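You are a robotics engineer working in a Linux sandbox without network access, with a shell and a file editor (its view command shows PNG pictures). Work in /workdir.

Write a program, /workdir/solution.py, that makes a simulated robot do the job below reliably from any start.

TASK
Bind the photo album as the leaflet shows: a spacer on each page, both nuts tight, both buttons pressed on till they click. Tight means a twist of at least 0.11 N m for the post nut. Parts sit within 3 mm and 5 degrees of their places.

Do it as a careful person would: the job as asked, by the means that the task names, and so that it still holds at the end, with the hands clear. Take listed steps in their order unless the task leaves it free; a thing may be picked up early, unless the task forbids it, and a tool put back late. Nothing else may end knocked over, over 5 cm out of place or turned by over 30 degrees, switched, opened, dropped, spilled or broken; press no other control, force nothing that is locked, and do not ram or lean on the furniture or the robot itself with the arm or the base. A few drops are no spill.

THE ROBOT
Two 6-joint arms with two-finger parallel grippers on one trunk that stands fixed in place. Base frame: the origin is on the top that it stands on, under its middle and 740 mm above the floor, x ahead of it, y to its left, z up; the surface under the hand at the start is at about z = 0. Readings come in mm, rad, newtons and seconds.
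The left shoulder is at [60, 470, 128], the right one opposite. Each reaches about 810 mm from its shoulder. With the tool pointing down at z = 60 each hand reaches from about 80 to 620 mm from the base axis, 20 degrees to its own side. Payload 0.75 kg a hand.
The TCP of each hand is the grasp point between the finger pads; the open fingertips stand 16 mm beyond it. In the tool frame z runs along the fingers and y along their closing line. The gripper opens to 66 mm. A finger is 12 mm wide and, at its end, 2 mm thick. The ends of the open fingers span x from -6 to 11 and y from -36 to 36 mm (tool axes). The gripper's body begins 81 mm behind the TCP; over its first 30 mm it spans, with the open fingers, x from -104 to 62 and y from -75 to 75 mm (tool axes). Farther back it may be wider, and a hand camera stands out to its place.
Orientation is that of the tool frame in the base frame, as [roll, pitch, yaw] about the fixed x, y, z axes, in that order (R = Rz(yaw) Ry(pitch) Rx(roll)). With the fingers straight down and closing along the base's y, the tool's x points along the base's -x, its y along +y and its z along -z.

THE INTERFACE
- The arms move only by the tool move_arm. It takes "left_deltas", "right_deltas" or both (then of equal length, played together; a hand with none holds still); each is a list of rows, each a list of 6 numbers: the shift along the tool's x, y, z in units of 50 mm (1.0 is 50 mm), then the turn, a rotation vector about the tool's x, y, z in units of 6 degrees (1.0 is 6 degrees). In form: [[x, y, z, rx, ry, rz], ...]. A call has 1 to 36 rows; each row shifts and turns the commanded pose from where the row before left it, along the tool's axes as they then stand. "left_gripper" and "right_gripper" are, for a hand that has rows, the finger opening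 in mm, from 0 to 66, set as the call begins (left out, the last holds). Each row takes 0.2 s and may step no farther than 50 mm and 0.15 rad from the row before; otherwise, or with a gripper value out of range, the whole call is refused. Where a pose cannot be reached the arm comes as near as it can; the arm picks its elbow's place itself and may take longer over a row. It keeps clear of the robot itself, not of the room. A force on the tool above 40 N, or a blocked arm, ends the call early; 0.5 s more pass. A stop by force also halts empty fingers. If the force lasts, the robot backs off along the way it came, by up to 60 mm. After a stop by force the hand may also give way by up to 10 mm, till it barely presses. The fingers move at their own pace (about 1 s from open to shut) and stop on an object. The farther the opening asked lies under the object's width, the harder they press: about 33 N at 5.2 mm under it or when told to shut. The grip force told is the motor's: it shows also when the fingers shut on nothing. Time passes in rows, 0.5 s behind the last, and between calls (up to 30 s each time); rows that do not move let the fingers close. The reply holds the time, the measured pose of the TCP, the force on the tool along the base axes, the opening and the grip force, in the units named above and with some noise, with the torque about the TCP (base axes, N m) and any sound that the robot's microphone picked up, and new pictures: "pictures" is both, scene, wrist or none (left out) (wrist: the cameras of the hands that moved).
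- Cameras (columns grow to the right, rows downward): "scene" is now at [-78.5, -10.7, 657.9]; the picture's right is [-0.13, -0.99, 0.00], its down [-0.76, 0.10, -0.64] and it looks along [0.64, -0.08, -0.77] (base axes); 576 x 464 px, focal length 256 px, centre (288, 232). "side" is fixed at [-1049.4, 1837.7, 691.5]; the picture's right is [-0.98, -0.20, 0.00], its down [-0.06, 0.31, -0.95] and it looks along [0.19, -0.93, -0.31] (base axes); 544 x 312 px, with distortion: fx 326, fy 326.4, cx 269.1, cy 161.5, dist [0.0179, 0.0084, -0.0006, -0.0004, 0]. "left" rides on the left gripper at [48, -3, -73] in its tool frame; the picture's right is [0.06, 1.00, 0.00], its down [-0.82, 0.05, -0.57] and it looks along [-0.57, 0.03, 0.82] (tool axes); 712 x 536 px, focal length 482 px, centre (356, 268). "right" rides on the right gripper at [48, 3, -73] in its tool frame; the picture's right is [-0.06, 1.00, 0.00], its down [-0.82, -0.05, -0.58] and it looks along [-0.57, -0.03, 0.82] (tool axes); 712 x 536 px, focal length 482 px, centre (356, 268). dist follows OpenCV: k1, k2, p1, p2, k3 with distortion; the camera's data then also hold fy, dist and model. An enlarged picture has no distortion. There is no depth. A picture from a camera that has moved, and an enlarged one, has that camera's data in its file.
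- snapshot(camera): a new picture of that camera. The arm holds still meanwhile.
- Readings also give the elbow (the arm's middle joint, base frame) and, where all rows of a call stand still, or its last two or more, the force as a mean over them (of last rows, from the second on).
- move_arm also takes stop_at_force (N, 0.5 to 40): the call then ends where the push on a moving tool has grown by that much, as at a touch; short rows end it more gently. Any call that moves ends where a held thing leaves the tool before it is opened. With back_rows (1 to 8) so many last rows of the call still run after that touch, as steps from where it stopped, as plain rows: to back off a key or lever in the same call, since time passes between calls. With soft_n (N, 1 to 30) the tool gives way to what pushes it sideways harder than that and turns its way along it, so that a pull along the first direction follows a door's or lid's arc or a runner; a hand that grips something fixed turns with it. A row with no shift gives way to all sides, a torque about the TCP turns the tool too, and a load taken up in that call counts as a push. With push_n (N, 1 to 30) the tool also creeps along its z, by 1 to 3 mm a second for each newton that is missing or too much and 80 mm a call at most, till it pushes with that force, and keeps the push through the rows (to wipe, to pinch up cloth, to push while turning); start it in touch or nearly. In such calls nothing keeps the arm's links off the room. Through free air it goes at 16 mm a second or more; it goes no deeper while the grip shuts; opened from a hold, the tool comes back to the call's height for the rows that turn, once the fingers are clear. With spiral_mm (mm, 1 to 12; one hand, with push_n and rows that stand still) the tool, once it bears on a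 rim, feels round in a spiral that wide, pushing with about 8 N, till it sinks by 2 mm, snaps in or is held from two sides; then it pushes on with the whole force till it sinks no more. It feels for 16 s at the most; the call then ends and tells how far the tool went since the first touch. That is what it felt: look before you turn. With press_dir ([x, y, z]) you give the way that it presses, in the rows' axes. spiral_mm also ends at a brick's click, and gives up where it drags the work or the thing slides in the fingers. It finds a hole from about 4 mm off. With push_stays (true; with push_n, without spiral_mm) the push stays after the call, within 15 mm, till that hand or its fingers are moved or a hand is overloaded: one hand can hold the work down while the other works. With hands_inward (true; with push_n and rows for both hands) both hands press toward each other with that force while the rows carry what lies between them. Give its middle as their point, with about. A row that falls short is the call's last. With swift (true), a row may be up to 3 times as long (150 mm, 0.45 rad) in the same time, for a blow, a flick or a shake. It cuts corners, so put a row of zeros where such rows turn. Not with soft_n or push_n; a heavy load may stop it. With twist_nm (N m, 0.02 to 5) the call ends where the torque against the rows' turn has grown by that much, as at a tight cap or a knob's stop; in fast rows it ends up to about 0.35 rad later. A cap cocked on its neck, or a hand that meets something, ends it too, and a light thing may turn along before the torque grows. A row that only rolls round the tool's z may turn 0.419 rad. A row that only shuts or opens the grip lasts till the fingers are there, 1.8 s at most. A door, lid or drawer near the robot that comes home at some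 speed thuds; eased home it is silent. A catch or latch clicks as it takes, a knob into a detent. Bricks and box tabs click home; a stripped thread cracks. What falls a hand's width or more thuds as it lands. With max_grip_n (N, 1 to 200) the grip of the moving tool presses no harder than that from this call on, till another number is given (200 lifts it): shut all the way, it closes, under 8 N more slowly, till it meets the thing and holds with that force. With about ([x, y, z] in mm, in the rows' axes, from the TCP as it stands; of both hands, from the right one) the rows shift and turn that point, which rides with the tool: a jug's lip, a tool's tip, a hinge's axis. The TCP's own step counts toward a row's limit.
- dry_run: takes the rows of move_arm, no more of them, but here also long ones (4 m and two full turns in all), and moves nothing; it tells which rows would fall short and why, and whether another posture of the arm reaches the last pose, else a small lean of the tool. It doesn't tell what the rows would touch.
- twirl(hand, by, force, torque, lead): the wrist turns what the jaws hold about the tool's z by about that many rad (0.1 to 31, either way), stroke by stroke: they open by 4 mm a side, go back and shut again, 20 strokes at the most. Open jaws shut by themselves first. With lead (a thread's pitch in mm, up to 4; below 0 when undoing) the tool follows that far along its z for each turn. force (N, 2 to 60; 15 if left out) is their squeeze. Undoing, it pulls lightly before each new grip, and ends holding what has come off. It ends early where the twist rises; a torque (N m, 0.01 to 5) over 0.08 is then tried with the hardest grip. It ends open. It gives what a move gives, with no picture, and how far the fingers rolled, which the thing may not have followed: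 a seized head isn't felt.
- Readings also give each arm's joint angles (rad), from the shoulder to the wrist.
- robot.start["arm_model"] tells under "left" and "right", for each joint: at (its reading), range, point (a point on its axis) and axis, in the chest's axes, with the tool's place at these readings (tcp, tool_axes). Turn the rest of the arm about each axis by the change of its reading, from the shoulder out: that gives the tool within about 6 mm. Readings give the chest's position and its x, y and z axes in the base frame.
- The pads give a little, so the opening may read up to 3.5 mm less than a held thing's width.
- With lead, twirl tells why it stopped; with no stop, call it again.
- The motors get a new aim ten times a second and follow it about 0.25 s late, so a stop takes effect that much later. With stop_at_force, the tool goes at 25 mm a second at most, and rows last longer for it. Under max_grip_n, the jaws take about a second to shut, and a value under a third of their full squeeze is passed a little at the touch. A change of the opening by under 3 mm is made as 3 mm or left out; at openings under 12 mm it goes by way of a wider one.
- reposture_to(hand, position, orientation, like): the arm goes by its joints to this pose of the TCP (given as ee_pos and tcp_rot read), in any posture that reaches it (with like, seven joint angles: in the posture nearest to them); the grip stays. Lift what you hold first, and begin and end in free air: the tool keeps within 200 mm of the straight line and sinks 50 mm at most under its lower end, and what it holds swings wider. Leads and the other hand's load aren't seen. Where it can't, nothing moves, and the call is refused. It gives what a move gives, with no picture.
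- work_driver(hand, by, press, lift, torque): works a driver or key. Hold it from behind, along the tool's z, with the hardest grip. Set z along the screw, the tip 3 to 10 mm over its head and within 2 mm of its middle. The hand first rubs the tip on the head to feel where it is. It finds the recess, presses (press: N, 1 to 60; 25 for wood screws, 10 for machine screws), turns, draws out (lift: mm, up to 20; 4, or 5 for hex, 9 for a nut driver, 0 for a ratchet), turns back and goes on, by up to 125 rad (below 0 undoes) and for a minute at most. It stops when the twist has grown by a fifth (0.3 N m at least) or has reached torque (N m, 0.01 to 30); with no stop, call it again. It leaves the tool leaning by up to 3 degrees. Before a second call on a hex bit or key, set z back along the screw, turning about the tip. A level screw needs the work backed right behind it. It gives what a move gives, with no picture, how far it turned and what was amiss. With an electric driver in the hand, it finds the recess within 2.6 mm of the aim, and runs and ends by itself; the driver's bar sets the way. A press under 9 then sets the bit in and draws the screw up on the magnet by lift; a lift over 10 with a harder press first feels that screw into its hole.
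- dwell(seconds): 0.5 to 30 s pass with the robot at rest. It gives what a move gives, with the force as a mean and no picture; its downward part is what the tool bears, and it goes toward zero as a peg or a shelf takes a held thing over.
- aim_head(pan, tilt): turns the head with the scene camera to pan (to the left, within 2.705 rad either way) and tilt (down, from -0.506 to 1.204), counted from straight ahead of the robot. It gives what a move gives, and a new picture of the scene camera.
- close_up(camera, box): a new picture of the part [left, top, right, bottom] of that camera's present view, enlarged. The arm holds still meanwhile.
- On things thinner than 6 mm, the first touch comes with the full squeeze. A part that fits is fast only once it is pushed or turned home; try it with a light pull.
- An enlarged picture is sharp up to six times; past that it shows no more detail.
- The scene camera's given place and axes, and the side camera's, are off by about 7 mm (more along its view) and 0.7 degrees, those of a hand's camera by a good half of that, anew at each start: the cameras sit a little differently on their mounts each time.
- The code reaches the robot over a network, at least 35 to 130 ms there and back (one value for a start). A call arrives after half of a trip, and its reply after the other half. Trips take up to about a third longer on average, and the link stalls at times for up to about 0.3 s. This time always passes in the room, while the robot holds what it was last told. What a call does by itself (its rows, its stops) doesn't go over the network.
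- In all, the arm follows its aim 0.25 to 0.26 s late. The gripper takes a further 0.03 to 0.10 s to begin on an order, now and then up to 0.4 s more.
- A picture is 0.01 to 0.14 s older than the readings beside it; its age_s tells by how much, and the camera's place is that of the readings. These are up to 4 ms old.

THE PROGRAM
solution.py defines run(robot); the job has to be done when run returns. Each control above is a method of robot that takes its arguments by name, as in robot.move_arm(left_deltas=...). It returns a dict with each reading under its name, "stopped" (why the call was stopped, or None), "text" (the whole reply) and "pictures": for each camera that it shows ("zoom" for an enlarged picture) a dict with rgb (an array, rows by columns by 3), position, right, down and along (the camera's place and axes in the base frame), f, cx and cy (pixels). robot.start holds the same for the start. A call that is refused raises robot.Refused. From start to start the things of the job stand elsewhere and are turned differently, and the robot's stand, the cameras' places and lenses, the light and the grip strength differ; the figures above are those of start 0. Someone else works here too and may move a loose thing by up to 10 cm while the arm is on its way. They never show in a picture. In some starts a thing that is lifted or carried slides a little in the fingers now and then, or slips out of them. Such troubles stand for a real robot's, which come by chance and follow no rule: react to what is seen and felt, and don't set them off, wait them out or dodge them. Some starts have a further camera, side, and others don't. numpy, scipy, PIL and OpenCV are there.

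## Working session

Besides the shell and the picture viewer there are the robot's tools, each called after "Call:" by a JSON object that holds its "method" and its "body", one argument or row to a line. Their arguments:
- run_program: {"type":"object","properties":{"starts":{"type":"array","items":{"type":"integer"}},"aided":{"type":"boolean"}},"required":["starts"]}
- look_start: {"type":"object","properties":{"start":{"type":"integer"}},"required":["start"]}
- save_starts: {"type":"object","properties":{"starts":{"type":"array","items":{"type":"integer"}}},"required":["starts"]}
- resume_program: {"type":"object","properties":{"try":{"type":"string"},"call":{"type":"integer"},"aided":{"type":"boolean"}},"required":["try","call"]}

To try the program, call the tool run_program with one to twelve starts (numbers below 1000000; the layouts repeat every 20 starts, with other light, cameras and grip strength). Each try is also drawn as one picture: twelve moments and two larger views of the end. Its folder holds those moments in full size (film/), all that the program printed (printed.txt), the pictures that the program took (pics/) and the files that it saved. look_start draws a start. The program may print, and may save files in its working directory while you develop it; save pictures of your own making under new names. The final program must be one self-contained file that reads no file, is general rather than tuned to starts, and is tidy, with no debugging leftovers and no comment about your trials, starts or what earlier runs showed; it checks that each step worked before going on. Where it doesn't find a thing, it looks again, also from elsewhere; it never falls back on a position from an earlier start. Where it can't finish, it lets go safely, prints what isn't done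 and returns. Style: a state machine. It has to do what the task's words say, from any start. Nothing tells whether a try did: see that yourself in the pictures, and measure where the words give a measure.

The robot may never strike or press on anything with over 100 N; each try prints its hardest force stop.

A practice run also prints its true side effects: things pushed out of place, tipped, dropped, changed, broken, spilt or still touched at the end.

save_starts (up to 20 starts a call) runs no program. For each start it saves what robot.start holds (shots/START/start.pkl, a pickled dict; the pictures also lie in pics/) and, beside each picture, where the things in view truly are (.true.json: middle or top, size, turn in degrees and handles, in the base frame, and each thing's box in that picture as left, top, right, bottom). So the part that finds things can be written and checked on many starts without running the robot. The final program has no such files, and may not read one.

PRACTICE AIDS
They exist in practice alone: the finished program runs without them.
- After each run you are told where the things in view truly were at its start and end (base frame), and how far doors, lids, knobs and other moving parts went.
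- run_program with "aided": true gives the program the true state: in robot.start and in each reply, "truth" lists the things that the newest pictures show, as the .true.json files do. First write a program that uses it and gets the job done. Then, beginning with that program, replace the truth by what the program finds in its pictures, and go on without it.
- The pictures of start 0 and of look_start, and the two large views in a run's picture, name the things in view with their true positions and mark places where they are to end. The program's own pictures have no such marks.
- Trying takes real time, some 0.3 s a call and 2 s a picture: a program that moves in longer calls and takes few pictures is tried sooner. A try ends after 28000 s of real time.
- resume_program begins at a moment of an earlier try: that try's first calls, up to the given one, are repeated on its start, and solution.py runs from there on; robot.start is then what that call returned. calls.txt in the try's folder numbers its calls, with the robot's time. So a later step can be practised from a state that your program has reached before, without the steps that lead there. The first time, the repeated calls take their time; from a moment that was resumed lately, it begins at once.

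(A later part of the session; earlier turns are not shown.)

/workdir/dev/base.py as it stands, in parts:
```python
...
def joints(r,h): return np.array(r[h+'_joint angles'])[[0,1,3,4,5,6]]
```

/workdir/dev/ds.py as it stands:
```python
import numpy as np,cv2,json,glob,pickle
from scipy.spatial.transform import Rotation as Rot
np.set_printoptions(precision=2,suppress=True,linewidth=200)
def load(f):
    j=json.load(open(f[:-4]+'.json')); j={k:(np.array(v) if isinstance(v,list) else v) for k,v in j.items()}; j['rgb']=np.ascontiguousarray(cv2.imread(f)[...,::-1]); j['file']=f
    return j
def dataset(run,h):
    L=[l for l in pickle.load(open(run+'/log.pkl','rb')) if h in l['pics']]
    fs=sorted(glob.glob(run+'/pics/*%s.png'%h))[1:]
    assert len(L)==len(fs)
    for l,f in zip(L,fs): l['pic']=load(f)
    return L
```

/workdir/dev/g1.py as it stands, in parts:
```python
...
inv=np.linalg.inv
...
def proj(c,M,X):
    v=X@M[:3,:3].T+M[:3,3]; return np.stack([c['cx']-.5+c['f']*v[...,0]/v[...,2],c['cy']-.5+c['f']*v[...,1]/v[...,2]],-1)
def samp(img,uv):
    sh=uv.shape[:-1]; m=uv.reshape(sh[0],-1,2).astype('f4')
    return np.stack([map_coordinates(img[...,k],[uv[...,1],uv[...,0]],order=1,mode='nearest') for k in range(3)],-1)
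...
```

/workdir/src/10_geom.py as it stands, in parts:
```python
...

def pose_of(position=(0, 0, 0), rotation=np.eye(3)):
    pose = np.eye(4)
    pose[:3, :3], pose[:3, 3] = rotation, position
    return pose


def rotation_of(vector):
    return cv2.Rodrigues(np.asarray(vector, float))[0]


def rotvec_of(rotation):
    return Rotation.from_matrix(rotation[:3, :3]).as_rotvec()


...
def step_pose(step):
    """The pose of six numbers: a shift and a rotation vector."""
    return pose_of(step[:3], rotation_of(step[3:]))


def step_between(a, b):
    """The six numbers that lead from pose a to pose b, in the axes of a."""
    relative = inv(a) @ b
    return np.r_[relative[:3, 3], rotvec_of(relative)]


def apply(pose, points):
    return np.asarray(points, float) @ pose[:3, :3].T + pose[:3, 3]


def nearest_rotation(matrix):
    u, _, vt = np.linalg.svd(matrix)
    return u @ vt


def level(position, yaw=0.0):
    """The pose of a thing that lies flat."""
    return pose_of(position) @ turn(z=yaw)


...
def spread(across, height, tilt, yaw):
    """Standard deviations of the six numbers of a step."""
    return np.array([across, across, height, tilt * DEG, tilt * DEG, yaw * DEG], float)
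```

```bash
cd /workdir; cat > dev/g4.py <<'EOF'
import sys; sys.path.insert(0,'dev')
from g1 import *
# colour statistics from the scene pictures (boxes) and wrist views
def lc(c): l=np.log(np.asarray(c,float)+12); return np.r_[l[0]-l[1],l[2]-l[1],l.mean()]
out=pickle.load(open('v/g1.pkl','rb'))
for key in out:
    x,obs,cams=out[key]; d={}
    def med(c,M,P):
        u=proj(c,M,np.array(P,float)); k=(u[:,0]>0)&(u[:,0]<711)&(u[:,1]>0)&(u[:,1]<535)
        return np.median(samp(c['rgb'].astype('f4'),u[k][None])[0],0) if k.sum()>3 else np.full(3,np.nan)
    X=np.linspace(-50,50,23)
    for f,W,M,tag in obs:
        c=load(f)
        if tag=='tray':
            d.setdefault('white',[]).append(med(c,M,[[a,0,0] for a in X])); d.setdefault('base',[]).append(med(c,M,[[a,-42,-13] for a in X])); d.setdefault('wood',[]).append(med(c,M,[[a,-60,-21] for a in X]))
        else: d.setdefault(tag,[]).append(med(c,M,[[a,23,0] for a in X]))
    for f,tag,C,_ in cams:
        if tag=='spacer': d.setdefault('spacer',[]).append(med(load(f),inv(C),[[405+a,362 if key[1]=='left' else -398,20] for a in X]))
    print(key)
    for k,v in d.items():
        l=np.array([lc(a) for a in v]); print('  ',k,np.nanmedian(v,0),np.nanmedian(l,0),np.nanmin(l,0),np.nanmax(l,0))
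EOF
python dev/g4.py
```

```text
(18, 'left')
   white [242.35 238.22 227.53] [ 0.02 -0.05  5.51] [ 0.01 -0.12  5.11] [ 0.07 -0.04  5.57]
   base [91.97 91.43 89.41] [ 0.02 -0.02  4.63] [ 0.01 -0.15  4.11] [ 0.08 -0.01  5.4 ]
   wood [213.51 187.48 143.93] [ 0.11 -0.21  5.25] [ 0.   -0.25  3.89] [ 0.13 -0.02  5.33]
   page270 [223.72 135.81  51.74] [ 0.47 -0.83  4.87] [ 0.39 -0.97  4.72] [ 0.55 -0.57  5.07]
   page360 [114.33  75.61 143.07] [0.38 0.58 4.79] [0.33 0.53 4.38] [0.41 0.62 4.99]
   page450 [207.62 166.25  41.55] [ 0.21 -1.11  4.85] [ 0.15 -1.2   4.69] [ 0.24 -0.9   5.15]
   spacer [163.42 127.85  85.06] [ 0.23 -0.35  4.89] [ 0.2  -0.37  4.85] [ 0.23 -0.34  5.11]
(18, 'right')
   white [222.48 216.83 201.03] [ 0.03 -0.07  5.42] [ 0.02 -0.12  5.24] [ 0.06 -0.07  5.48]
   base [78.53 78.42 76.53] [ 0.01 -0.02  4.5 ] [ 0.   -0.03  4.36] [ 0.02 -0.02  4.61]
   wood [189.63 165.35 129.28] [ 0.11 -0.22  5.15] [ 0.06 -0.24  4.03] [ 0.13 -0.14  5.27]
   page270 [ 92.   147.81  75.01] [-0.42 -0.61  4.73] [-0.44 -0.62  4.55] [-0.42 -0.58  4.74]
   page360 [175.71  52.92  54.9 ] [1.02 0.03 4.53] [ 0.9  -0.01  4.3 ] [1.08 0.03 4.7 ]
   page450 [ 63.24 157.23 154.69] [-0.79 -0.02  4.85] [-0.83 -0.02  4.59] [-0.65 -0.01  4.99]
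   spacer [159.44 127.3   86.  ] [ 0.21 -0.35  4.89] [ 0.21 -0.36  4.83] [ 0.21 -0.35  5.01]
(19, 'left')
   white [222.86 207.63 185.05] [ 0.07 -0.11  5.38] [ 0.07 -0.12  5.22] [ 0.08 -0.11  5.45]
   base [74.1  72.28 70.67] [ 0.02 -0.02  4.43] [ 0.02 -0.19  4.23] [ 0.13 -0.02  4.79]
   wood [194.93 168.54 130.25] [ 0.13 -0.22  5.16] [ 0.09 -0.24  3.89] [ 0.14 -0.16  5.2 ]
   page270 [199.31 109.94  37.34] [ 0.55 -0.93  4.67] [ 0.55 -0.96  4.64] [ 0.56 -0.83  4.77]
   page360 [ 85.68  55.06 106.99] [0.37 0.57 4.52] [0.35 0.48 4.34] [0.41 0.6  4.87]
   page450 [198.49 153.68  41.82] [ 0.24 -1.12  4.84] [ 0.23 -1.22  4.64] [ 0.25 -0.94  4.94]
   spacer [133.21 102.    68.96] [ 0.24 -0.36  4.7 ] [ 0.22 -0.37  4.66] [ 0.25 -0.34  4.92]
(19, 'right')
   white [211.03 200.57 178.69] [ 0.05 -0.1   5.34] [ 0.04 -0.11  5.11] [ 0.05 -0.1   5.42]
   base [67.4  67.48 66.4 ] [-0.   -0.01  4.37] [-0.01 -0.02  4.3 ] [ 0.01 -0.01  4.41]
   wood [177.66 156.36 123.86] [ 0.11 -0.22  5.09] [ 0.1  -0.24  3.99] [ 0.12 -0.19  5.15]
   page270 [ 81.97 133.9   68.58] [-0.44 -0.6   4.64] [-0.45 -0.6   4.63] [-0.43 -0.59  4.64]
   page360 [156.05  46.74  48.57] [1.04 0.03 4.43] [ 0.94 -0.01  4.21] [1.08 0.04 4.56]
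   page450 [ 54.01 134.94 133.43] [-0.81 -0.01  4.72] [-0.9  -0.01  4.62] [-0.72 -0.01  4.91]
   spacer [151.86 120.99  81.53] [ 0.21 -0.35  4.84] [ 0.2  -0.35  4.7 ] [ 0.21 -0.35  4.87]
```

```bash
cd /workdir; cat > src/20_shapes.py <<'EOF'

# ---------------------------------------------------------------- the things

COLOURS = {
    'white': (215, 207, 190), 'slate': (75, 75, 73), 'wood': (190, 166, 130), 'black': (35, 33, 31),
    'red': (166, 50, 52), 'orange': (210, 122, 45), 'yellow': (203, 160, 42), 'green': (87, 140, 72),
    'purple': (100, 65, 125), 'teal': (58, 146, 144), 'kraft': (155, 123, 82), 'brass': (150, 118, 45),
}
SHEET = 3.0                     # thickness of a page, a spacer and the cover
HOLE_X, HOLE_Y = 60.0, 22.0     # the holes and posts, from the middle of a page
STUD_X, STUD_Y = 55.0, -10.0    # the studs, from the middle of the cover
BACK_Z, POST_Z = 21.0, 60.0     # heights of the back cover's face and of the post tips
BOARD_Z, RACK_Z = 8.0, 17.0     # heights of the boards and of the racks on them


def edge_row(point, outward, span, white=False, facing=(-1, 1), key=False):
    """One place on an edge.

    outward leads off the thing's colour (off white, if white), span is half of the stretch that is
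    read, and the edge shows while the sine at which it faces the camera lies within facing. Key
    places are those that fix where the thing is along its length.
    """
    return np.r_[point, outward, span * np.cross(outward, UP), white, facing, key]


def rectangle(x, y, z, half_x, half_y, sign=1, pitch=7.0, **kind):
    rows = []
    for side in (1, -1):
        for u in np.linspace(4 - half_x, half_x - 4, int(2 * half_x / pitch)):
            rows.append(edge_row((x + u, y + side * half_y, z), (0, side * sign, 0), 2.5, **kind))
        for v in np.linspace(4 - half_y, half_y - 4, max(3, int(2 * half_y / pitch))):
            rows.append(edge_row((x + side * half_x, y + v, z), (side * sign, 0, 0), 2.0, **kind))
    return rows


def circle(x, y, z, radius, count, sign=1, **kind):
    ways = [np.array([np.cos(a), np.sin(a), 0]) for a in np.arange(count) * 2 * np.pi / count]
    return [edge_row((x, y, z) + radius * way, sign * way, 0.12 * radius, **kind) for way in ways]


class Shape:
    """The edges of a thing and its coloured face; the origin is the middle of that face."""

    def __init__(self, rows, covers, length, width, height):
        rows = np.array(rows)
        self.points, self.outward, self.span = rows[:, 0:3], rows[:, 3:6], rows[:, 6:9]
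        self.white, self.facing, self.key = rows[:, 9] > 0, rows[:, 10:12], rows[:, 12] > 0
        self.covers, self.length, self.width, self.height = covers, length, width, height
        self.round = length == width
        x, y = np.meshgrid(np.arange(-84, 85, 2.0), np.arange(-28, 29, 2.0))
        inner = np.all([covers(x + dx, y + dy) for dx in (-1.5, 1.5) for dy in (-1.5, 1.5)], axis=0)
        self.face = np.c_[x[inner], y[inner], 0 * x[inner]]

    def distance(self, x, y):
        """How far points lie outside the outline."""
        if self.round:
            return np.hypot(x, y) - self.width / 2
        return np.maximum(abs(x) - self.length / 2, abs(y) - self.width / 2)


def within(x, y, half_x, half_y):
    return (abs(x) <= half_x) & (abs(y) <= half_y)


def punched(half_width, hole_y):
    rows = rectangle(0, 0, 0, 85, half_width, pitch=5, facing=(-1, 0.08))
    for side in (1, -1):
        rows += circle(side * HOLE_X, hole_y, 0, 2.9, 14, sign=-1, key=True)
    return rows


def photos():
    rows = []
    for x in (-54.25, 0, 54.25):
        rows += rectangle(x, -6.5, 2.7, 24.25, 18.6, pitch=9, white=True)
        rows += rectangle(x, -6.5, 2.7, 22.5, 16.9, pitch=9, sign=-1, white=True)
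    return rows


BACK = Shape(rectangle(0, 0, 0, 85, 29, pitch=5), lambda x, y: within(x, y, 85, 29), 170, 58, SHEET)
PAGE = Shape(punched(29, HOLE_Y) + photos(),
             lambda x, y: within(x, y, 85, 29) & ~within(x, y + 6.5, 78.5, 18.6), 170, 58, SHEET)
COVER = Shape(punched(29, HOLE_Y) + rectangle(0, -7, 0, 32.2, 12.1, pitch=4, white=True),
              lambda x, y: within(x, y, 85, 29) & ~within(x, y + 7, 32.2, 12.1), 170, 58, SHEET)
SPACER = Shape(punched(7, 0), lambda x, y: within(x, y, 85, 7), 170, 14, SHEET)
NUT = Shape(circle(0, 0, 0, 9.8, 36) + circle(0, 0, -13, 9.8, 36, facing=(0.1, 1))
            + circle(0, 0, 0, 2.5, 16, sign=-1, key=True),
            lambda x, y: (np.hypot(x, y) <= 10) & (np.hypot(x, y) > 2.5), 20, 20, 13.0)
BUTTON = Shape(circle(0, 0, 0, 13, 48, facing=(-1, 0.1)) + circle(0, 0, -4, 13, 48, facing=(0.1, 1)),
               lambda x, y: np.hypot(x, y) <= 13, 26, 26, 11.0)

EOF
cat > src/30_vision.py <<'EOF'

# ---------------------------------------------------------------- seeing

def tone(rgb):
    """Colours as two logarithmic ratios and a lightly weighted brightness."""
    log = np.log(np.asarray(rgb, np.float32) + 12)
    return np.stack([log[..., 0] - log[..., 1], log[..., 2] - log[..., 1], 0.35 * log.mean(-1)], -1)


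def camera_pose(picture):
    axes = np.c_[picture['right'], picture['down'], picture['along']]
    return pose_of(picture['position'], nearest_rotation(axes))


class View:
    """A picture with the pose of its camera, its colour cast and the parts that the fingers hide."""

    def __init__(self, picture, pose, cast=np.zeros(3)):
        self.rgb = np.asarray(picture['rgb'], np.float32)
        self.pose, self.cast, self.focal = pose, cast, float(picture['f'])
        self.centre = np.array([picture['cx'], picture['cy']], float) - 0.5
        self.clear = np.ones(self.rgb.shape[:2], np.float32)

    def project(self, points):
        local = apply(inv(self.pose), points)
        return self.centre + self.focal * local[..., :2] / np.maximum(local[..., 2:], 1.0)

    @staticmethod
    def read(image, pixels):
        grid = np.clip(pixels, -9, 9999).reshape(len(pixels), -1, 2).astype(np.float32)
        values = cv2.remap(image, grid, None, cv2.INTER_LINEAR)
        return values.reshape(pixels.shape[:-1] + image.shape[2:])

    def shows(self, pixels):
        return self.read(self.clear, pixels) > 0.99

    def hide(self, points):
        outline = cv2.convexHull(self.project(points).round().astype(np.int32))
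        cv2.fillConvexPoly(self.clear, outline, 0)

    def expected(self, colour):
        return tone(COLOURS[colour]) + self.cast

    def tone_at(self, points):
        """The middling tone at those of the points that show, or None."""
        pixels = self.project(points)
        pixels = pixels[self.shows(pixels)]
        return tone(np.median(self.read(self.rgb, pixels), 0)) if len(pixels) > 5 else None


@dataclass
class Sighting:
    pose: np.ndarray
    support: float = 0.0        # share of the edges in view that were found where they belong
    count: int = 0              # how many these are
    keys: float = 0.0           # that share among the key edges
    off_colour: float = 9.0
    information: np.ndarray = None


def trace_edges(view, shape, pose, ink, radius):
    """Looks across each edge of the shape, radius pixels either way.

    Gives the rows in view, for each the pixel of its edge and the normal there, and which were found.
    """
    points = apply(pose, shape.points)
    outward, span = shape.outward @ pose[:3, :3].T, shape.span @ pose[:3, :3].T
    to_eye = view.pose[:3, 3] - points
    facing = (outward * to_eye).sum(1) / norm(to_eye, axis=1)
    pixels = view.project(points)
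    along = view.project(points + span) - pixels
    rows = np.flatnonzero((facing >= shape.facing[:, 0]) & (facing <= shape.facing[:, 1])
                          & view.shows(pixels + along) & view.shows(pixels - along))
    if len(rows) == 0:
        return rows, pixels[rows], pixels[rows], rows > 0
    pixels, along = pixels[rows], along[rows]
    normal = along[:, ::-1] * (-1, 1) / norm(along, axis=1)[:, None]
    normal *= np.sign(((view.project(points[rows] + 0.1 * outward[rows]) - pixels) * normal).sum(1))[:, None]
    offsets = np.arange(-radius - 3, radius + 3.01, 0.5)
    lines = pixels[:, None] + offsets[:, None] * normal[:, None]
    profile = np.median(view.read(view.rgb, lines[:, :, None] + np.linspace(-1, 1, 7)[:, None] * along[:, None, None]), 2)
    slope = norm(gaussian_filter1d(profile, 1.6, axis=1, order=1), axis=2)
    inks = np.where(shape.white[rows, None], view.expected('white'), ink)
    foreign = norm(tone(profile) - inks[:, None], axis=2)
    inner, outer = np.roll(foreign, 4, 1), np.roll(foreign, -4, 1)
    visible = view.shows(lines)
    score = slope * np.exp(-(inner / 0.35) ** 2 - 0.5 * (offsets / radius) ** 2) * (outer > inner + 0.02)
    score *= (slope >= np.roll(slope, 1, 1)) & (slope > np.roll(slope, -1, 1))
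    score *= np.roll(visible, 5, 1) & np.roll(visible, -5, 1) & (abs(offsets) <= radius)
    each, best = np.arange(len(rows)), score.argmax(1).clip(1, len(offsets) - 2)
    before, peak, after = (slope[each, best + k] for k in (-1, 0, 1))
    offset = offsets[best] + 0.25 * (before - after) / np.minimum(before - 2 * peak + after, -1e-6)
    return rows, pixels + offset[:, None] * normal, normal, score[each, best] > 0.8


def edge_errors(view, pose, points, pixels, normals):
    """Distances in pixels of the projected points from their edges, and their slopes by a step of the pose."""
    to_camera = inv(view.pose) @ pose
    local = apply(to_camera, points)
    depth = np.maximum(local[:, 2:], 1.0)
    errors = ((view.centre + view.focal * local[:, :2] / depth - pixels) * normals).sum(1)
    pull = np.c_[normals, -(normals * local[:, :2] / depth).sum(1)] * view.focal / depth @ to_camera[:3, :3]
    return errors, np.c_[pull, np.cross(points, pull)]


def fit_shape(view, shape, colour, guess, sigma, reach=3.0):
    """Fits the shape's edges to the picture, from a guess that is good to about reach mm."""
    pose, noise = guess, 0.4
    radius = np.clip(reach * view.focal / norm(guess[:3, 3] - view.pose[:3, 3]), 3, 60)
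    for radius in [radius * 0.6 ** k for k in range(7) if radius * 0.6 ** k > 3] + [3, 2.5]:
        seen = view.tone_at(apply(pose, shape.face))
        if seen is None:
            return Sighting(guess)
        rows, pixels, normals, found = trace_edges(view, shape, pose, seen, radius)
        if found.sum() < 10:
            return Sighting(guess)
        for scale in np.array([2, 1.4, 1, 1, 1]) * max(radius / 8, noise):
            errors, slopes = edge_errors(view, pose, shape.points[rows], pixels, normals)
            weights = found * (1 + shape.key[rows]) / (scale ** 2 + errors ** 2)
            information = slopes.T @ (slopes * weights[:, None])
            pull = slopes.T @ (weights * errors) + step_between(guess, pose) / sigma ** 2
            pose = pose @ step_pose(-np.linalg.solve(information + np.diag(sigma ** -2), pull))
    good, keys = found & (abs(errors) < 1.2), shape.key[rows]
    return Sighting(pose, good.mean(), good.sum(), good[keys].mean() if keys.any() else 1.0,
                    norm(seen - view.expected(colour)), information)


def propose(views, shape, colour, low, high, z, yaws, most):
    """Poses at height z, between the corners low and high, where the thing's colour has its outline."""
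    cell = 1.0 if shape.round else 1.5
    reach = int((np.hypot(shape.length, shape.width) / 2 + 6) / cell)
    xs, ys = (np.arange(low[i] - reach * cell, high[i] + reach * cell, cell) for i in (0, 1))
    grid = np.stack(np.meshgrid(xs, ys, [z], indexing='ij'), -1)[:, :, 0]
    likeness, seen = np.zeros((2,) + grid.shape[:2], np.float32)
    for view in views:
        pixels = view.project(grid)
        blur = max(0.3, 0.5 * cell * view.focal / norm(view.pose[:3, 3] - grid.mean((0, 1))))
        apart = norm(tone(view.read(cv2.GaussianBlur(view.rgb, (0, 0), blur), pixels)) - view.expected(colour), axis=2)
        shows = view.shows(pixels)
        likeness += shows * (np.exp(-(apart / (0.2 if colour in ('kraft', 'white') else 0.4)) ** 2) - 0.35)
        seen += shows
    likeness /= np.maximum(seen, 1)
    u, v = cell * np.mgrid[-reach:reach + 1, -reach:reach + 1]
    scores = []
    for yaw in yaws:
        x, y = u * np.cos(yaw) + v * np.sin(yaw), v * np.cos(yaw) - u * np.sin(yaw)
        face = shape.covers(x, y)
        rest = ~face & (shape.distance(x, y) < 6)
        kernel = (face / face.sum() - rest / rest.sum()).astype(np.float32)
        scores.append(cv2.filter2D(likeness, -1, kernel, borderType=cv2.BORDER_CONSTANT)[reach:-reach, reach:-reach])
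    best, which = np.max(scores, 0), np.argmax(scores, 0)
    grid, proposals = grid[reach:-reach, reach:-reach], []
    while len(proposals) < most and best.max() > 0.1:
        at = np.unravel_index(best.argmax(), best.shape)
        pose = level(grid[at], yaws[which[at]])
        proposals.append((float(best[at]), pose))
        local = apply(inv(pose), grid)
        best[shape.distance(1.5 * local[..., 0], local[..., 1]) < 8] = 0
    return proposals

EOF
cat > src/40_body.py <<'EOF'

# ---------------------------------------------------------------- what the arm's readings mean

JOINTS = [0, 1, 3, 4, 5, 6]


class Chain:
    """The arm's kinematics as its readings have them."""

    def __init__(self, start, hand):
        model = start['arm_model'][hand]
        chest = pose_of(start['chest position'], nearest_rotation(np.array(start['chest axes'], float).T))
        self.zero, self.limits = np.array(model['at'])[JOINTS], np.array(model['range'])[JOINTS]
        self.points = apply(chest, np.array(model['point'])[JOINTS])
        axes = np.array(model['axis'])[JOINTS] @ chest[:3, :3].T
        self.axes = axes / norm(axes, axis=1)[:, None]
        self.tool = chest @ pose_of(model['tcp'], nearest_rotation(np.array(model['tool_axes']).T))

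    def forward(self, angles):
        """The tool's pose, and the points and axes of the joints."""
        pose, points, axes = np.eye(4), [], []
        for point, axis, angle in zip(self.points, self.axes, angles - self.zero):
            points.append(apply(pose, point))
            axes.append(pose[:3, :3] @ axis)
            rotation = rotation_of(axis * angle)
            pose = pose @ pose_of(point - rotation @ point, rotation)
        return pose @ self.tool, np.array(points), np.array(axes)

    def inverse(self, goal, angles, forward=None):
        """The joint angles, near the given ones, that bring the tool to the goal; None if there are none."""
        for _ in range(40):
            pose, points, axes = (forward or self.forward)(angles)
            jacobian = np.r_[np.cross(axes, pose[:3, 3] - points).T, axes.T]
            error = np.r_[goal[:3, 3] - pose[:3, 3], rotvec_of(goal[:3, :3] @ pose[:3, :3].T)]
            change = np.linalg.lstsq(jacobian, error, rcond=None)[0]
            if abs(change).max() < 1e-6:
                return angles
            angles = angles + change * min(1.0, 0.3 / abs(change).max())
        return None


class Calibration:
    """Where the fingers and the camera truly are at given readings.

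    Its numbers are the joints' offsets (6), their sag under weight (4), the error of the camera's
    mount (6) and of the arm's foot (5).
    """
    PRIOR = np.r_[[0.03] * 6, [0.01] * 4, [4.0] * 3, [0.006] * 3, [2.0] * 3, [0.004] * 2]

    def __init__(self, chain, mount):
        self.chain, self.nominal_mount = chain, mount
        self.numbers = np.zeros(len(self.PRIOR))

    def forward(self, angles):
        pose, points, axes = self.chain.forward(angles)
        levers = np.cross(axes, apply(pose, (0, 0, -120)) - points)[1:5, 2] / (-400, -300, -80, -80)
        errors = self.numbers[:6] + np.r_[0, self.numbers[6:10] * levers, 0]
        foot = self.chain.points[0]
        moved = pose_of(foot) @ step_pose(np.r_[self.numbers[16:21], 0]) @ pose_of(-foot)
        pose, points, axes = self.chain.forward(angles + errors)
        return moved @ pose, points, axes

    def tool(self, angles):
        return self.forward(angles)[0]

    @property
    def mount(self):
        return step_pose(self.numbers[10:16]) @ self.nominal_mount

    def camera(self, angles):
        return self.tool(angles) @ self.mount

EOF
cat > dev/lib.py <<'EOF'
import glob,os,sys
_d=os.path.dirname(os.path.abspath(__file__))
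for _f in sorted(glob.glob(_d+'/../src/[1-8]*.py')): exec(compile(open(_f).read(),_f,'exec'))
from ds import load,dataset,pickle,json
def draw(view,shape,pose,im=None,col=(0,255,0),k=1):
    if im is None:
        im=view.rgb[...,::-1].astype('u1').copy(); im[view.clear<.5]=im[view.clear<.5]//2+np.array([60,0,0],'u1')
        if k!=1: im=cv2.resize(im,None,fx=k,fy=k,interpolation=cv2.INTER_CUBIC)
    for u in (view.project(apply(pose,shape.points))+.5)*k-.5:
        if abs(u).max()<9000: cv2.circle(im,(int(u[0]*16),int(u[1]*16)),16,col,-1,cv2.LINE_AA,4)
    return im
def tile(ims,cols,w=None,out='v/a.png'):
    if w: ims=[cv2.resize(i,(w,int(w*ims[0].shape[0]/ims[0].shape[1])),interpolation=cv2.INTER_AREA) for i in ims]
    ims=list(ims)
    while len(ims)%cols: ims.append(0*ims[0])
    cv2.imwrite(out,np.vstack([np.hstack(ims[i:i+cols]) for i in range(0,len(ims),cols)]))
def fmt(s): return np.r_[s[:3],np.degrees(s[3:])]
EOF
cat > dev/c1.py <<'EOF'
from lib import *
import time
def readpose(r,h): return pose_of(r[h+'_ee_pos'],Rotation.from_euler('xyz',r[h+'_tcp_rot']).as_matrix())
res={}
for S in(18,19,0,3):
  for h in('left','right'):
    L=dataset('runs/007_start%d'%S,h); start=pickle.load(open('shots/%d/start.pkl'%S,'rb'))
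    ch=Chain(start,h); cal=Calibration(ch,inv(readpose(start,h))@camera_pose(start['pictures'][h]))
    for l in L: l['q']=ch.inverse(readpose(l['r'],h),np.array(l['r'][h+'_joint angles'])[JOINTS])
    def view(l):
        v=View(l['pic'],cal.camera(l['q'])); t=cal.tool(l['q']); w=l['r'][h+'_gripper_width']/2
        for s in(1,-1): v.hide(apply(t,np.array([[6,w-1,17],[-6,w-1,17],[6,w+3,17],[-22,w-1,-50],[25,w+40,-50],[-22,w+60,-50],[16,w-1,-50]])*(1,s,1)))
        return v
    obs=[]; W=level((375,-30,21),-np.pi/2)
    def solve():
        def f(z):
            cal.numbers=z*cal.PRIOR; r=[z]
            for l,Wt,M,U,tag in obs: r.append(U@step_between(cal.camera(l['q'])@M,Wt))
            return np.concatenate(r)
        r=least_squares(f,cal.numbers/cal.PRIOR,loss='soft_l1',f_scale=2); cal.numbers=r.x*cal.PRIOR; return np.sqrt(np.mean(r.fun[len(r.x):]**2))
    def add(l,v,s,Wt,tag):
        cov=inv(s.information+1e-6*np.eye(6))+np.diag(spread(.15,.15,.08,.08)**2); obs.append((l,Wt,inv(v.pose)@s.pose,np.linalg.cholesky(inv(cov)).T,tag))
    t0=time.time()
    for l in L:
        if l['tag']!='tray': continue
        v=view(l); p=propose([v],BACK,'white',W[:2,3]-35,W[:2,3]+35,21,-np.pi/2+np.arange(-9,10,3)*DEG,1)
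        s=fit_shape(v,BACK,'white',p[0][1],spread(10,10,6,6),10 if not obs else 5)
        if s.support>.7: add(l,v,s,W,'tray'); solve()
        else: print('bad tray',l['pic']['file'],s.support)
    x1=cal.numbers.copy()
    tr={}
    for t in json.load(open('shots/%d/pics/000_scene.true.json'%S))['things']:
        if t['name'] in('album page','front cover','spacer strip') and (t['centre'][1]>0)==(h=='left'): tr.setdefault(t['name']=='spacer strip',[]).append(t)
    cols=['orange','purple','yellow'] if h=='left' else ['green','red','teal']
    things=[(COVER if c=='teal' else PAGE,c,t) for c,t in zip(cols,sorted(tr[False],key=lambda t:t['centre'][0]))]+[(SPACER,'kraft',t) for t in tr[True]]
    E=[]
    for l in L:
        if l['tag'] not in('page','spacer'): continue
        v=view(l)
        for sh,c,t in things:
            if (sh is SPACER)!=(l['tag']=='spacer'): continue
            Wt=level(t['centre'][:2]+[20],t['yaw']*DEG)
            if v.shows(v.project(apply(Wt,sh.face))).mean()<.7: continue
            p=propose([v],sh,c,Wt[:2,3]-14,Wt[:2,3]+14,20,t['yaw']*DEG+np.arange(-6,7,2)*DEG,1)
            s=fit_shape(v,sh,c,p[0][1],spread(3,3,2,3),3); e=fmt(step_between(Wt,s.pose))
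            if S==18 and h=='left' or s.support<.75: print('  ',l['pic']['file'][-13:],c,round(p[0][0],2),round(s.support,2),s.count,round(s.keys,2),round(s.off_colour,2),e)
            E.append(e)
            if s.support>.6 and S>10: add(l,v,s,Wt,c)
    print(S,h,'tray-only model: rms',np.sqrt(np.mean(np.square(E),0)),'t',round(time.time()-t0,1))
    e=solve(); x=cal.numbers
    print('   fit',round(e,2),np.degrees(x[:6]),np.degrees(x[6:10]),fmt(x[10:16]),x[16:19],np.degrees(x[19:]))
    E=np.array([fmt(step_between(Wt,cal.camera(l['q'])@M)) for l,Wt,M,U,tag in obs]); tg=np.array([o[4] for o in obs])
    print('   rms tray',np.sqrt((E[tg=='tray']**2).mean(0)),'all',np.sqrt((E**2).mean(0)))
    res[S,h]=(cal.numbers,cal.mount,[(l['pic']['file'],l['r'][h+'_gripper_width']) for l in L],obs)
pickle.dump(res,open('v/c1.pkl','wb'))
EOF
python dev/c1.py
```

```text
   /004_left.png orange 0.49 0.95 199 1.0 0.16 [ 0.69 -0.58 -2.67 -0.29  0.2   0.07]
   /007_left.png orange 0.56 0.9 198 0.96 0.11 [ 0.18 -0.83 -2.7  -0.23  0.22  0.08]
   /009_left.png purple 0.68 0.95 198 1.0 0.09 [ 0.16 -0.35 -3.47 -0.24  0.17  0.03]
   /011_left.png purple 0.63 0.94 206 0.96 0.1 [ 0.07 -0.67 -3.23 -0.2   0.07  0.05]
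   /013_left.png yellow 0.44 0.96 201 0.96 0.23 [-0.4  -0.47 -3.28 -0.2   0.09  0.05]
   /016_left.png yellow 0.44 0.93 204 0.96 0.16 [-0.18 -0.74 -3.42 -0.27  0.06  0.01]
   /018_left.png yellow 0.46 0.99 142 0.93 0.04 [-0.61  0.02 -3.6  -0.17 -0.07  0.  ]
   /020_left.png purple 0.58 0.98 144 0.93 0.04 [-0.33  0.25 -3.22 -0.17 -0.06  0.11]
   /020_left.png yellow 0.4 0.98 156 0.86 0.13 [-0.43  0.27 -3.44 -0.35 -0.    0.13]
   /023_left.png orange 0.54 0.97 146 0.93 0.07 [ 0.28 -0.24 -2.68 -0.17 -0.05  0.03]
   /023_left.png purple 0.53 0.93 146 0.89 0.06 [ 0.27 -0.19 -3.13 -0.51  0.    0.04]
   /023_left.png yellow 0.26 0.94 175 0.82 0.41 [ 0.26 -0.32 -3.35 -0.5  -0.06 -0.06]
   /025_left.png purple 0.67 0.99 180 0.96 0.02 [ 0.06  0.1  -3.26 -0.17  0.19  0.14]
   /027_left.png purple 0.55 0.99 148 0.96 0.05 [-0.71 -0.41 -3.49 -0.33 -0.15 -0.03]
   /030_left.png orange 0.22 0.96 55 1.0 0.25 [-0.87 -0.8  -3.24 -0.4   0.03 -0.03]
   /030_left.png purple 0.51 0.92 160 0.93 0.08 [-0.88 -0.76 -3.62 -0.29 -0.1  -0.03]
   /030_left.png yellow 0.46 0.99 152 0.93 0.08 [-0.86 -0.65 -4.21 -0.29 -0.05 -0.03]
   /032_left.png purple 0.69 0.95 210 0.93 0.06 [ 0.09 -0.59 -3.52 -0.18 -0.03 -0.07]
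   /035_left.png orange 0.31 0.93 114 1.0 0.26 [ 0.05 -0.64 -2.96 -0.26  0.08 -0.1 ]
   /035_left.png purple 0.63 0.88 185 0.96 0.11 [ 0.   -0.62 -3.11 -0.13  0.16 -0.03]
   /037_left.png kraft 0.7 0.75 48 0.5 0.02 [-0.89 -0.53  1.31  0.36 -2.38 -0.89]
   /037_left.png kraft 0.7 0.73 71 0.29 0.02 [-0.72  0.55 -0.2  -0.6  -1.44 -0.16]
   /037_left.png kraft 0.67 0.68 63 0.0 0.07 [ 0.4   1.09 -0.21  0.34 -0.12  0.04]
   /040_left.png kraft 0.64 0.53 34 0.0 0.03 [ 4.65  0.27 -1.05  0.46  0.75  0.19]
   /040_left.png kraft 0.66 0.98 91 1.0 0.02 [-0.96  0.86 -1.72  0.67  1.06  0.11]
   /040_left.png kraft 0.59 0.99 80 0.96 0.03 [-0.98  1.17 -1.58 -1.19  1.11 -0.05]
   /042_left.png kraft 0.72 1.0 68 1.0 0.06 [-0.72  0.84 -2.98  1.35  0.72  0.12]
   /042_left.png kraft 0.7 0.96 98 1.0 0.08 [-0.72  0.87 -2.66  1.35  0.99  0.07]
   /042_left.png kraft 0.7 0.98 100 1.0 0.06 [-0.69  0.98 -2.64 -1.66  1.   -0.01]
18 left tray-only model: rms [1.03 0.64 2.93 0.61 0.68 0.18] t 5.7
   fit 3.53 [ 1.15  0.51 -0.36 -3.58  1.19  0.73] [ 0.19  0.17 -0.05 -0.12] [-2.64 -7.11 -0.21 -0.32 -0.46 -0.03] [ 3.42 -2.41  1.48] [ 0.04 -0.36]
   rms tray [0.42 0.17 0.72 0.23 0.14 0.06] all [0.32 0.31 1.37 0.52 0.62 0.17]
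   105_right.png kraft 0.61 0.45 25 0.0 0.02 [11.84  0.96  0.57  0.2  -0.28  0.13]
18 right tray-only model: rms [2.55 1.37 2.05 0.67 0.51 0.11] t 3.9
   fit 2.23 [-0.02 -0.25 -0.54  0.07 -2.2  -2.05] [0.37 0.55 0.34 0.13] [-5.48  0.53 -0.37  0.22  0.08 -0.07] [-7.57 -0.4   3.69] [0.12 0.34]
   rms tray [0.52 0.37 0.55 0.31 0.09 0.04] all [0.36 0.29 1.01 0.62 0.48 0.1 ]
   /018_left.png yellow 0.39 0.7 93 0.29 0.06 [ 6.38 -0.6  -0.86 -0.22  1.15  0.41]
   /020_left.png purple 0.5 0.64 84 0.39 0.05 [ 5.79 -0.88  0.2  -0.59  1.35  0.41]
   /023_left.png orange 0.43 0.65 87 0.43 0.07 [-0.25  0.25  0.16  0.21  0.45 -0.02]
   /030_left.png purple 0.49 0.65 93 0.45 0.08 [15.57 -0.9  -0.5  -1.7   0.9   0.35]
   /040_left.png kraft 0.39 0.42 23 0.0 0.16 [-11.     3.31   0.31   0.02   0.04  -0.24]
19 left tray-only model: rms [4.67 1.44 2.42 1.08 1.46 0.19] t 4.4
   fit 10.47 [-1.2   0.3   0.37  4.01 -0.12  0.3 ] [ 0.41 -0.02 -0.27 -0.25] [ 0.23 -5.06 -5.72  0.14  0.28 -0.01] [1.9  2.75 0.75] [-0.53 -0.7 ]
   rms tray [4.57 0.81 2.17 2.14 1.1  0.25] all [3.95 0.43 1.43 1.33 0.65 0.15]
19 right tray-only model: rms [0.91 0.65 3.05 0.51 0.47 0.09] t 3.0
   fit 2.24 [-0.59  0.42 -1.21  1.74  1.01 -1.91] [ 0.26  0.5  -0.28 -0.18] [ 0.55  1.29  5.21  0.02  0.1  -0.07] [-0.01 -1.41  2.02] [0.19 0.21]
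   rms tray [0.6  0.21 0.47 0.27 0.12 0.08] all [0.6  0.26 0.96 0.47 0.36 0.1 ]
0 left tray-only model: rms [1.14 0.93 3.38 0.8  0.61 0.09] t 4.1
   fit 0.64 [-1.44  0.04 -0.32  3.37  0.84  2.7 ] [-0.15  0.22 -0.06  0.16] [ 8.93 -1.35  1.92 -0.1   0.24 -0.08] [-0.5   1.66 -0.02] [-0.23  0.39]
   rms tray [0.14 0.13 0.25 0.21 0.11 0.04] all [0.14 0.13 0.25 0.21 0.11 0.04]
   107_right.png kraft 0.58 0.65 61 0.0 0.08 [ 5.67 -0.65 -1.37  0.42  0.23 -0.4 ]
   107_right.png kraft 0.53 0.45 26 0.0 0.08 [13.29  0.59  0.5  -0.98 -0.54 -0.11]
0 right tray-only model: rms [2.95 0.53 2.33 0.47 0.31 0.44] t 5.0
   fit 0.58 [-0.08  0.34  0.05 -0.01  0.4  -1.33] [-0.18 -0.08  0.11 -0.13] [-3.32 -2.07  4.09  0.42 -0.12 -0.05] [ 0.74 -0.46  0.27] [0.08 0.11]
   rms tray [0.14 0.18 0.21 0.13 0.05 0.04] all [0.14 0.18 0.21 0.13 0.05 0.04]
   /037_left.png kraft 0.44 0.51 32 0.0 0.13 [-11.     0.23   0.22   0.01   0.01  -0.05]
   /040_left.png kraft 0.36 0.51 31 0.04 0.17 [-13.36  -0.65   0.76  -0.    -0.35  -0.24]
3 left tray-only model: rms [3.13 0.57 2.4  0.68 0.35 0.11] t 4.5
   fit 0.74 [ 0.01  0.45 -0.81 -0.16 -0.75 -1.84] [-0.01  0.52 -0.2   0.05] [-2.79 -2.9   6.16  0.14  0.3   0.07] [-3.67  0.76  0.82] [ 0.03 -0.01]
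   rms tray [0.13 0.16 0.25 0.15 0.08 0.05] all [0.13 0.16 0.25 0.15 0.08 0.05]
3 right tray-only model: rms [0.76 0.81 2.2  0.42 0.25 0.43] t 4.3
   fit 0.57 [-1.09 -0.4  -0.15  2.68  0.24  1.1 ] [-0.04  0.22  0.17 -0.15] [ 0.26  2.14  0.72 -0.11  0.36  0.04] [-0.81 -0.66 -0.61] [0.28 0.52]
   rms tray [0.05 0.12 0.19 0.14 0.08 0.05] all [0.05 0.12 0.19 0.14 0.08 0.05]
```

```bash
cd /workdir; python - <<'EOF'
import json
for t in json.load(open('shots/18/pics/000_scene.true.json'))['things'][-6:]: print(t)
for t in json.load(open('shots/4/pics/000_left.true.json'))['things']:
    if t['name'] not in('album page','spacer strip'): print(t)
EOF
grep -i -h "back cover\|tray\|jig" runs/007_start18/*.txt | head; ls runs/007_start18
python - <<'EOF'
import cv2,numpy as np
a=cv2.imread('runs/007_start19/pics/049_left.png')[40:200,200:520]; b=cv2.imread('runs/007_start19/pics/049_left.png')[376:536,200:520]
c=cv2.imread('runs/007_start19/pics/123_right.png')[40:200,200:520]; d=cv2.imread('runs/007_start19/pics/123_right.png')[200:360,200:520]
cv2.imwrite('v/a.png',cv2.resize(np.vstack([np.hstack([a,b]),np.hstack([c,d])]),None,fx=2.6,fy=2.6,interpolation=cv2.INTER_CUBIC))
EOF
```

```text
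{'name': 'front cover', 'centre': [450.0, -282.0, 21.0], 'size': [170.0, 58.0, 10.0], 'yaw': -90.0, 'tilt': 0, 'foot_top_z': [17.0, 26.0], 'box': [330, 190, 387, 208]}
{'name': 'post nut', 'centre': [292.0, 370.0, 14.0], 'size': [20.0, 20.0, 13.0], 'yaw': -90.0, 'tilt': 0, 'foot_top_z': [8.0, 21.0], 'box': [133, 256, 142, 264]}
{'name': 'post nut', 'centre': [173.0, 207.0, 7.0], 'size': [20.0, 20.0, 13.0], 'yaw': -127.0, 'tilt': 0, 'foot_top_z': [0.0, 13.0], 'box': [190, 293, 199, 302]}
{'name': 'snap button', 'centre': [335.0, -479.0, 6.0], 'size': [26.0, 26.0, 11.0], 'yaw': -57.0, 'tilt': 5, 'foot_top_z': [-1.0, 13.0], 'box': [427, 221, 436, 228]}
{'name': 'snap button', 'centre': [165.0, -231.0, 6.0], 'size': [26.0, 26.0, 11.0], 'yaw': -179.0, 'tilt': 0, 'foot_top_z': [0.0, 11.0], 'box': [360, 280, 371, 290]}
{'name': 'right page board', 'centre': [360.0, -330.0, 8.0], 'size': [280.0, 280.0, 16.0], 'yaw': -90.0, 'tilt': 0, 'foot_top_z': [0.0, 17.0], 'box': [326, 186, 444, 268]}
{'name': 'front cover', 'centre': [455.0, -259.0, 21.0], 'size': [170.0, 58.0, 10.0], 'yaw': -92.0, 'tilt': 0, 'foot_top_z': [17.0, 26.0]}
{'name': 'post nut', 'centre': [299.0, 363.0, 14.0], 'size': [20.0, 20.0, 13.0], 'yaw': -90.0, 'tilt': 0, 'foot_top_z': [8.0, 21.0]}
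{'name': 'post nut', 'centre': [238.0, 400.0, 14.0], 'size': [20.0, 20.0, 13.0], 'yaw': 38.0, 'tilt': 0, 'foot_top_z': [8.0, 21.0]}
{'name': 'snap button', 'centre': [294.0, -394.0, 13.0], 'size': [26.0, 26.0, 11.0], 'yaw': -92.0, 'tilt': 0, 'foot_top_z': [8.0, 19.0]}
{'name': 'snap button', 'centre': [153.0, -308.0, 6.0], 'size': [26.0, 26.0, 11.0], 'yaw': -175.0, 'tilt': 0, 'foot_top_z': [0.0, 11.0]}
{'name': 'back cover', 'centre': [375.0, -30.0, 39.0], 'size': [170.0, 58.0, 42.0], 'yaw': -90.0, 'tilt': 0, 'foot_top_z': [18.0, 60.0], 'box': [0, 32, 260, 174]}
tray left t 47.2 cmd [375.  60. 140.] meas [375.   65.1 133.1] err [ 0.   5.1 -6.9] [ 1.6  -0.32 -0.11] F [-5.4, 8.9, -3.0] T [-0.09, -0.03, -0.06] w 65.9 
tray left t 48.7 cmd [375.  35. 105.] meas [375.4  41.1  97.7] err [ 0.4  6.1 -7.3] [ 1.78 -0.15  0.01] F [-6.5, 9.1, -1.4] T [0.05, 0.06, -0.07] w 65.9 
tray left t 49.9 cmd [397.  35.  90.] meas [397.1  38.5  81. ] err [ 0.1  3.5 -9. ] [ 1.6 -0.2  0.3] F [-7.4, 9.1, -1.3] T [-0.06, -0.02, 0.07] w 65.9 
tray left t 51.6 cmd [375.  60. 120.] meas [376.6  61.7 104.6] err [  1.6   1.7 -15.4] [2.12 0.09 0.15] F [5.5, -8.2, -0.6] T [0.12, 0.06, 0.05] w 65.9 
tray left t 53.4 cmd [375.  60. 120.] meas [379.1  64.1 113.9] err [ 4.1  4.1 -6.1] [ 1.09 -0.18  0.07] F [-8.2, 10.2, -1.9] T [-0.13, -0.03, -0.02] w 65.9 
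tray left t 55.6 cmd [330.  40. 130.] meas [332.7  41.2 113.3] err [  2.7   1.2 -16.7] [ 2.01  0.42 -0.03] F [6.1, -9.7, -0.2] T [0.02, 0.07, -0.03] w 65.9 
tray left t 57.9 cmd [310.  10. 130.] meas [313.8  15.2 122. ] err [ 3.8  5.2 -8. ] [ 1.7  -0.29  0.03] F [-4.3, 9.5, -1.2] T [0.08, 0.0, -0.07] w 65.9 
tray right t 113.1 cmd [ 375. -120.  140.] meas [ 377.8 -121.8  142.9] err [ 2.8 -1.8  2.9] [-0.11  0.09 -0.18] F [-4.9, -7.0, -2.6] T [0.06, 0.02, 0.09] w 65.9 
tray right t 114.6 cmd [375. -95. 105.] meas [377.7 -99.1 105.9] err [ 2.7 -4.1  0.9] [-0.29  0.21 -0.3 ] F [-4.9, -7.2, -1.1] T [0.0, 0.11, 0.09] w 65.9 
tray right t 115.8 cmd [397. -95.  90.] meas [394.2 -95.7  91.7] err [-2.8 -0.7  1.7] [-0.34  0.21 -0.59] F [-6.3, -6.8, -0.9] T [-0.04, 0.08, -0.08] w 65.9 
calls.txt
film
film.png
log.pkl
pics
printed.txt
solution.py
```

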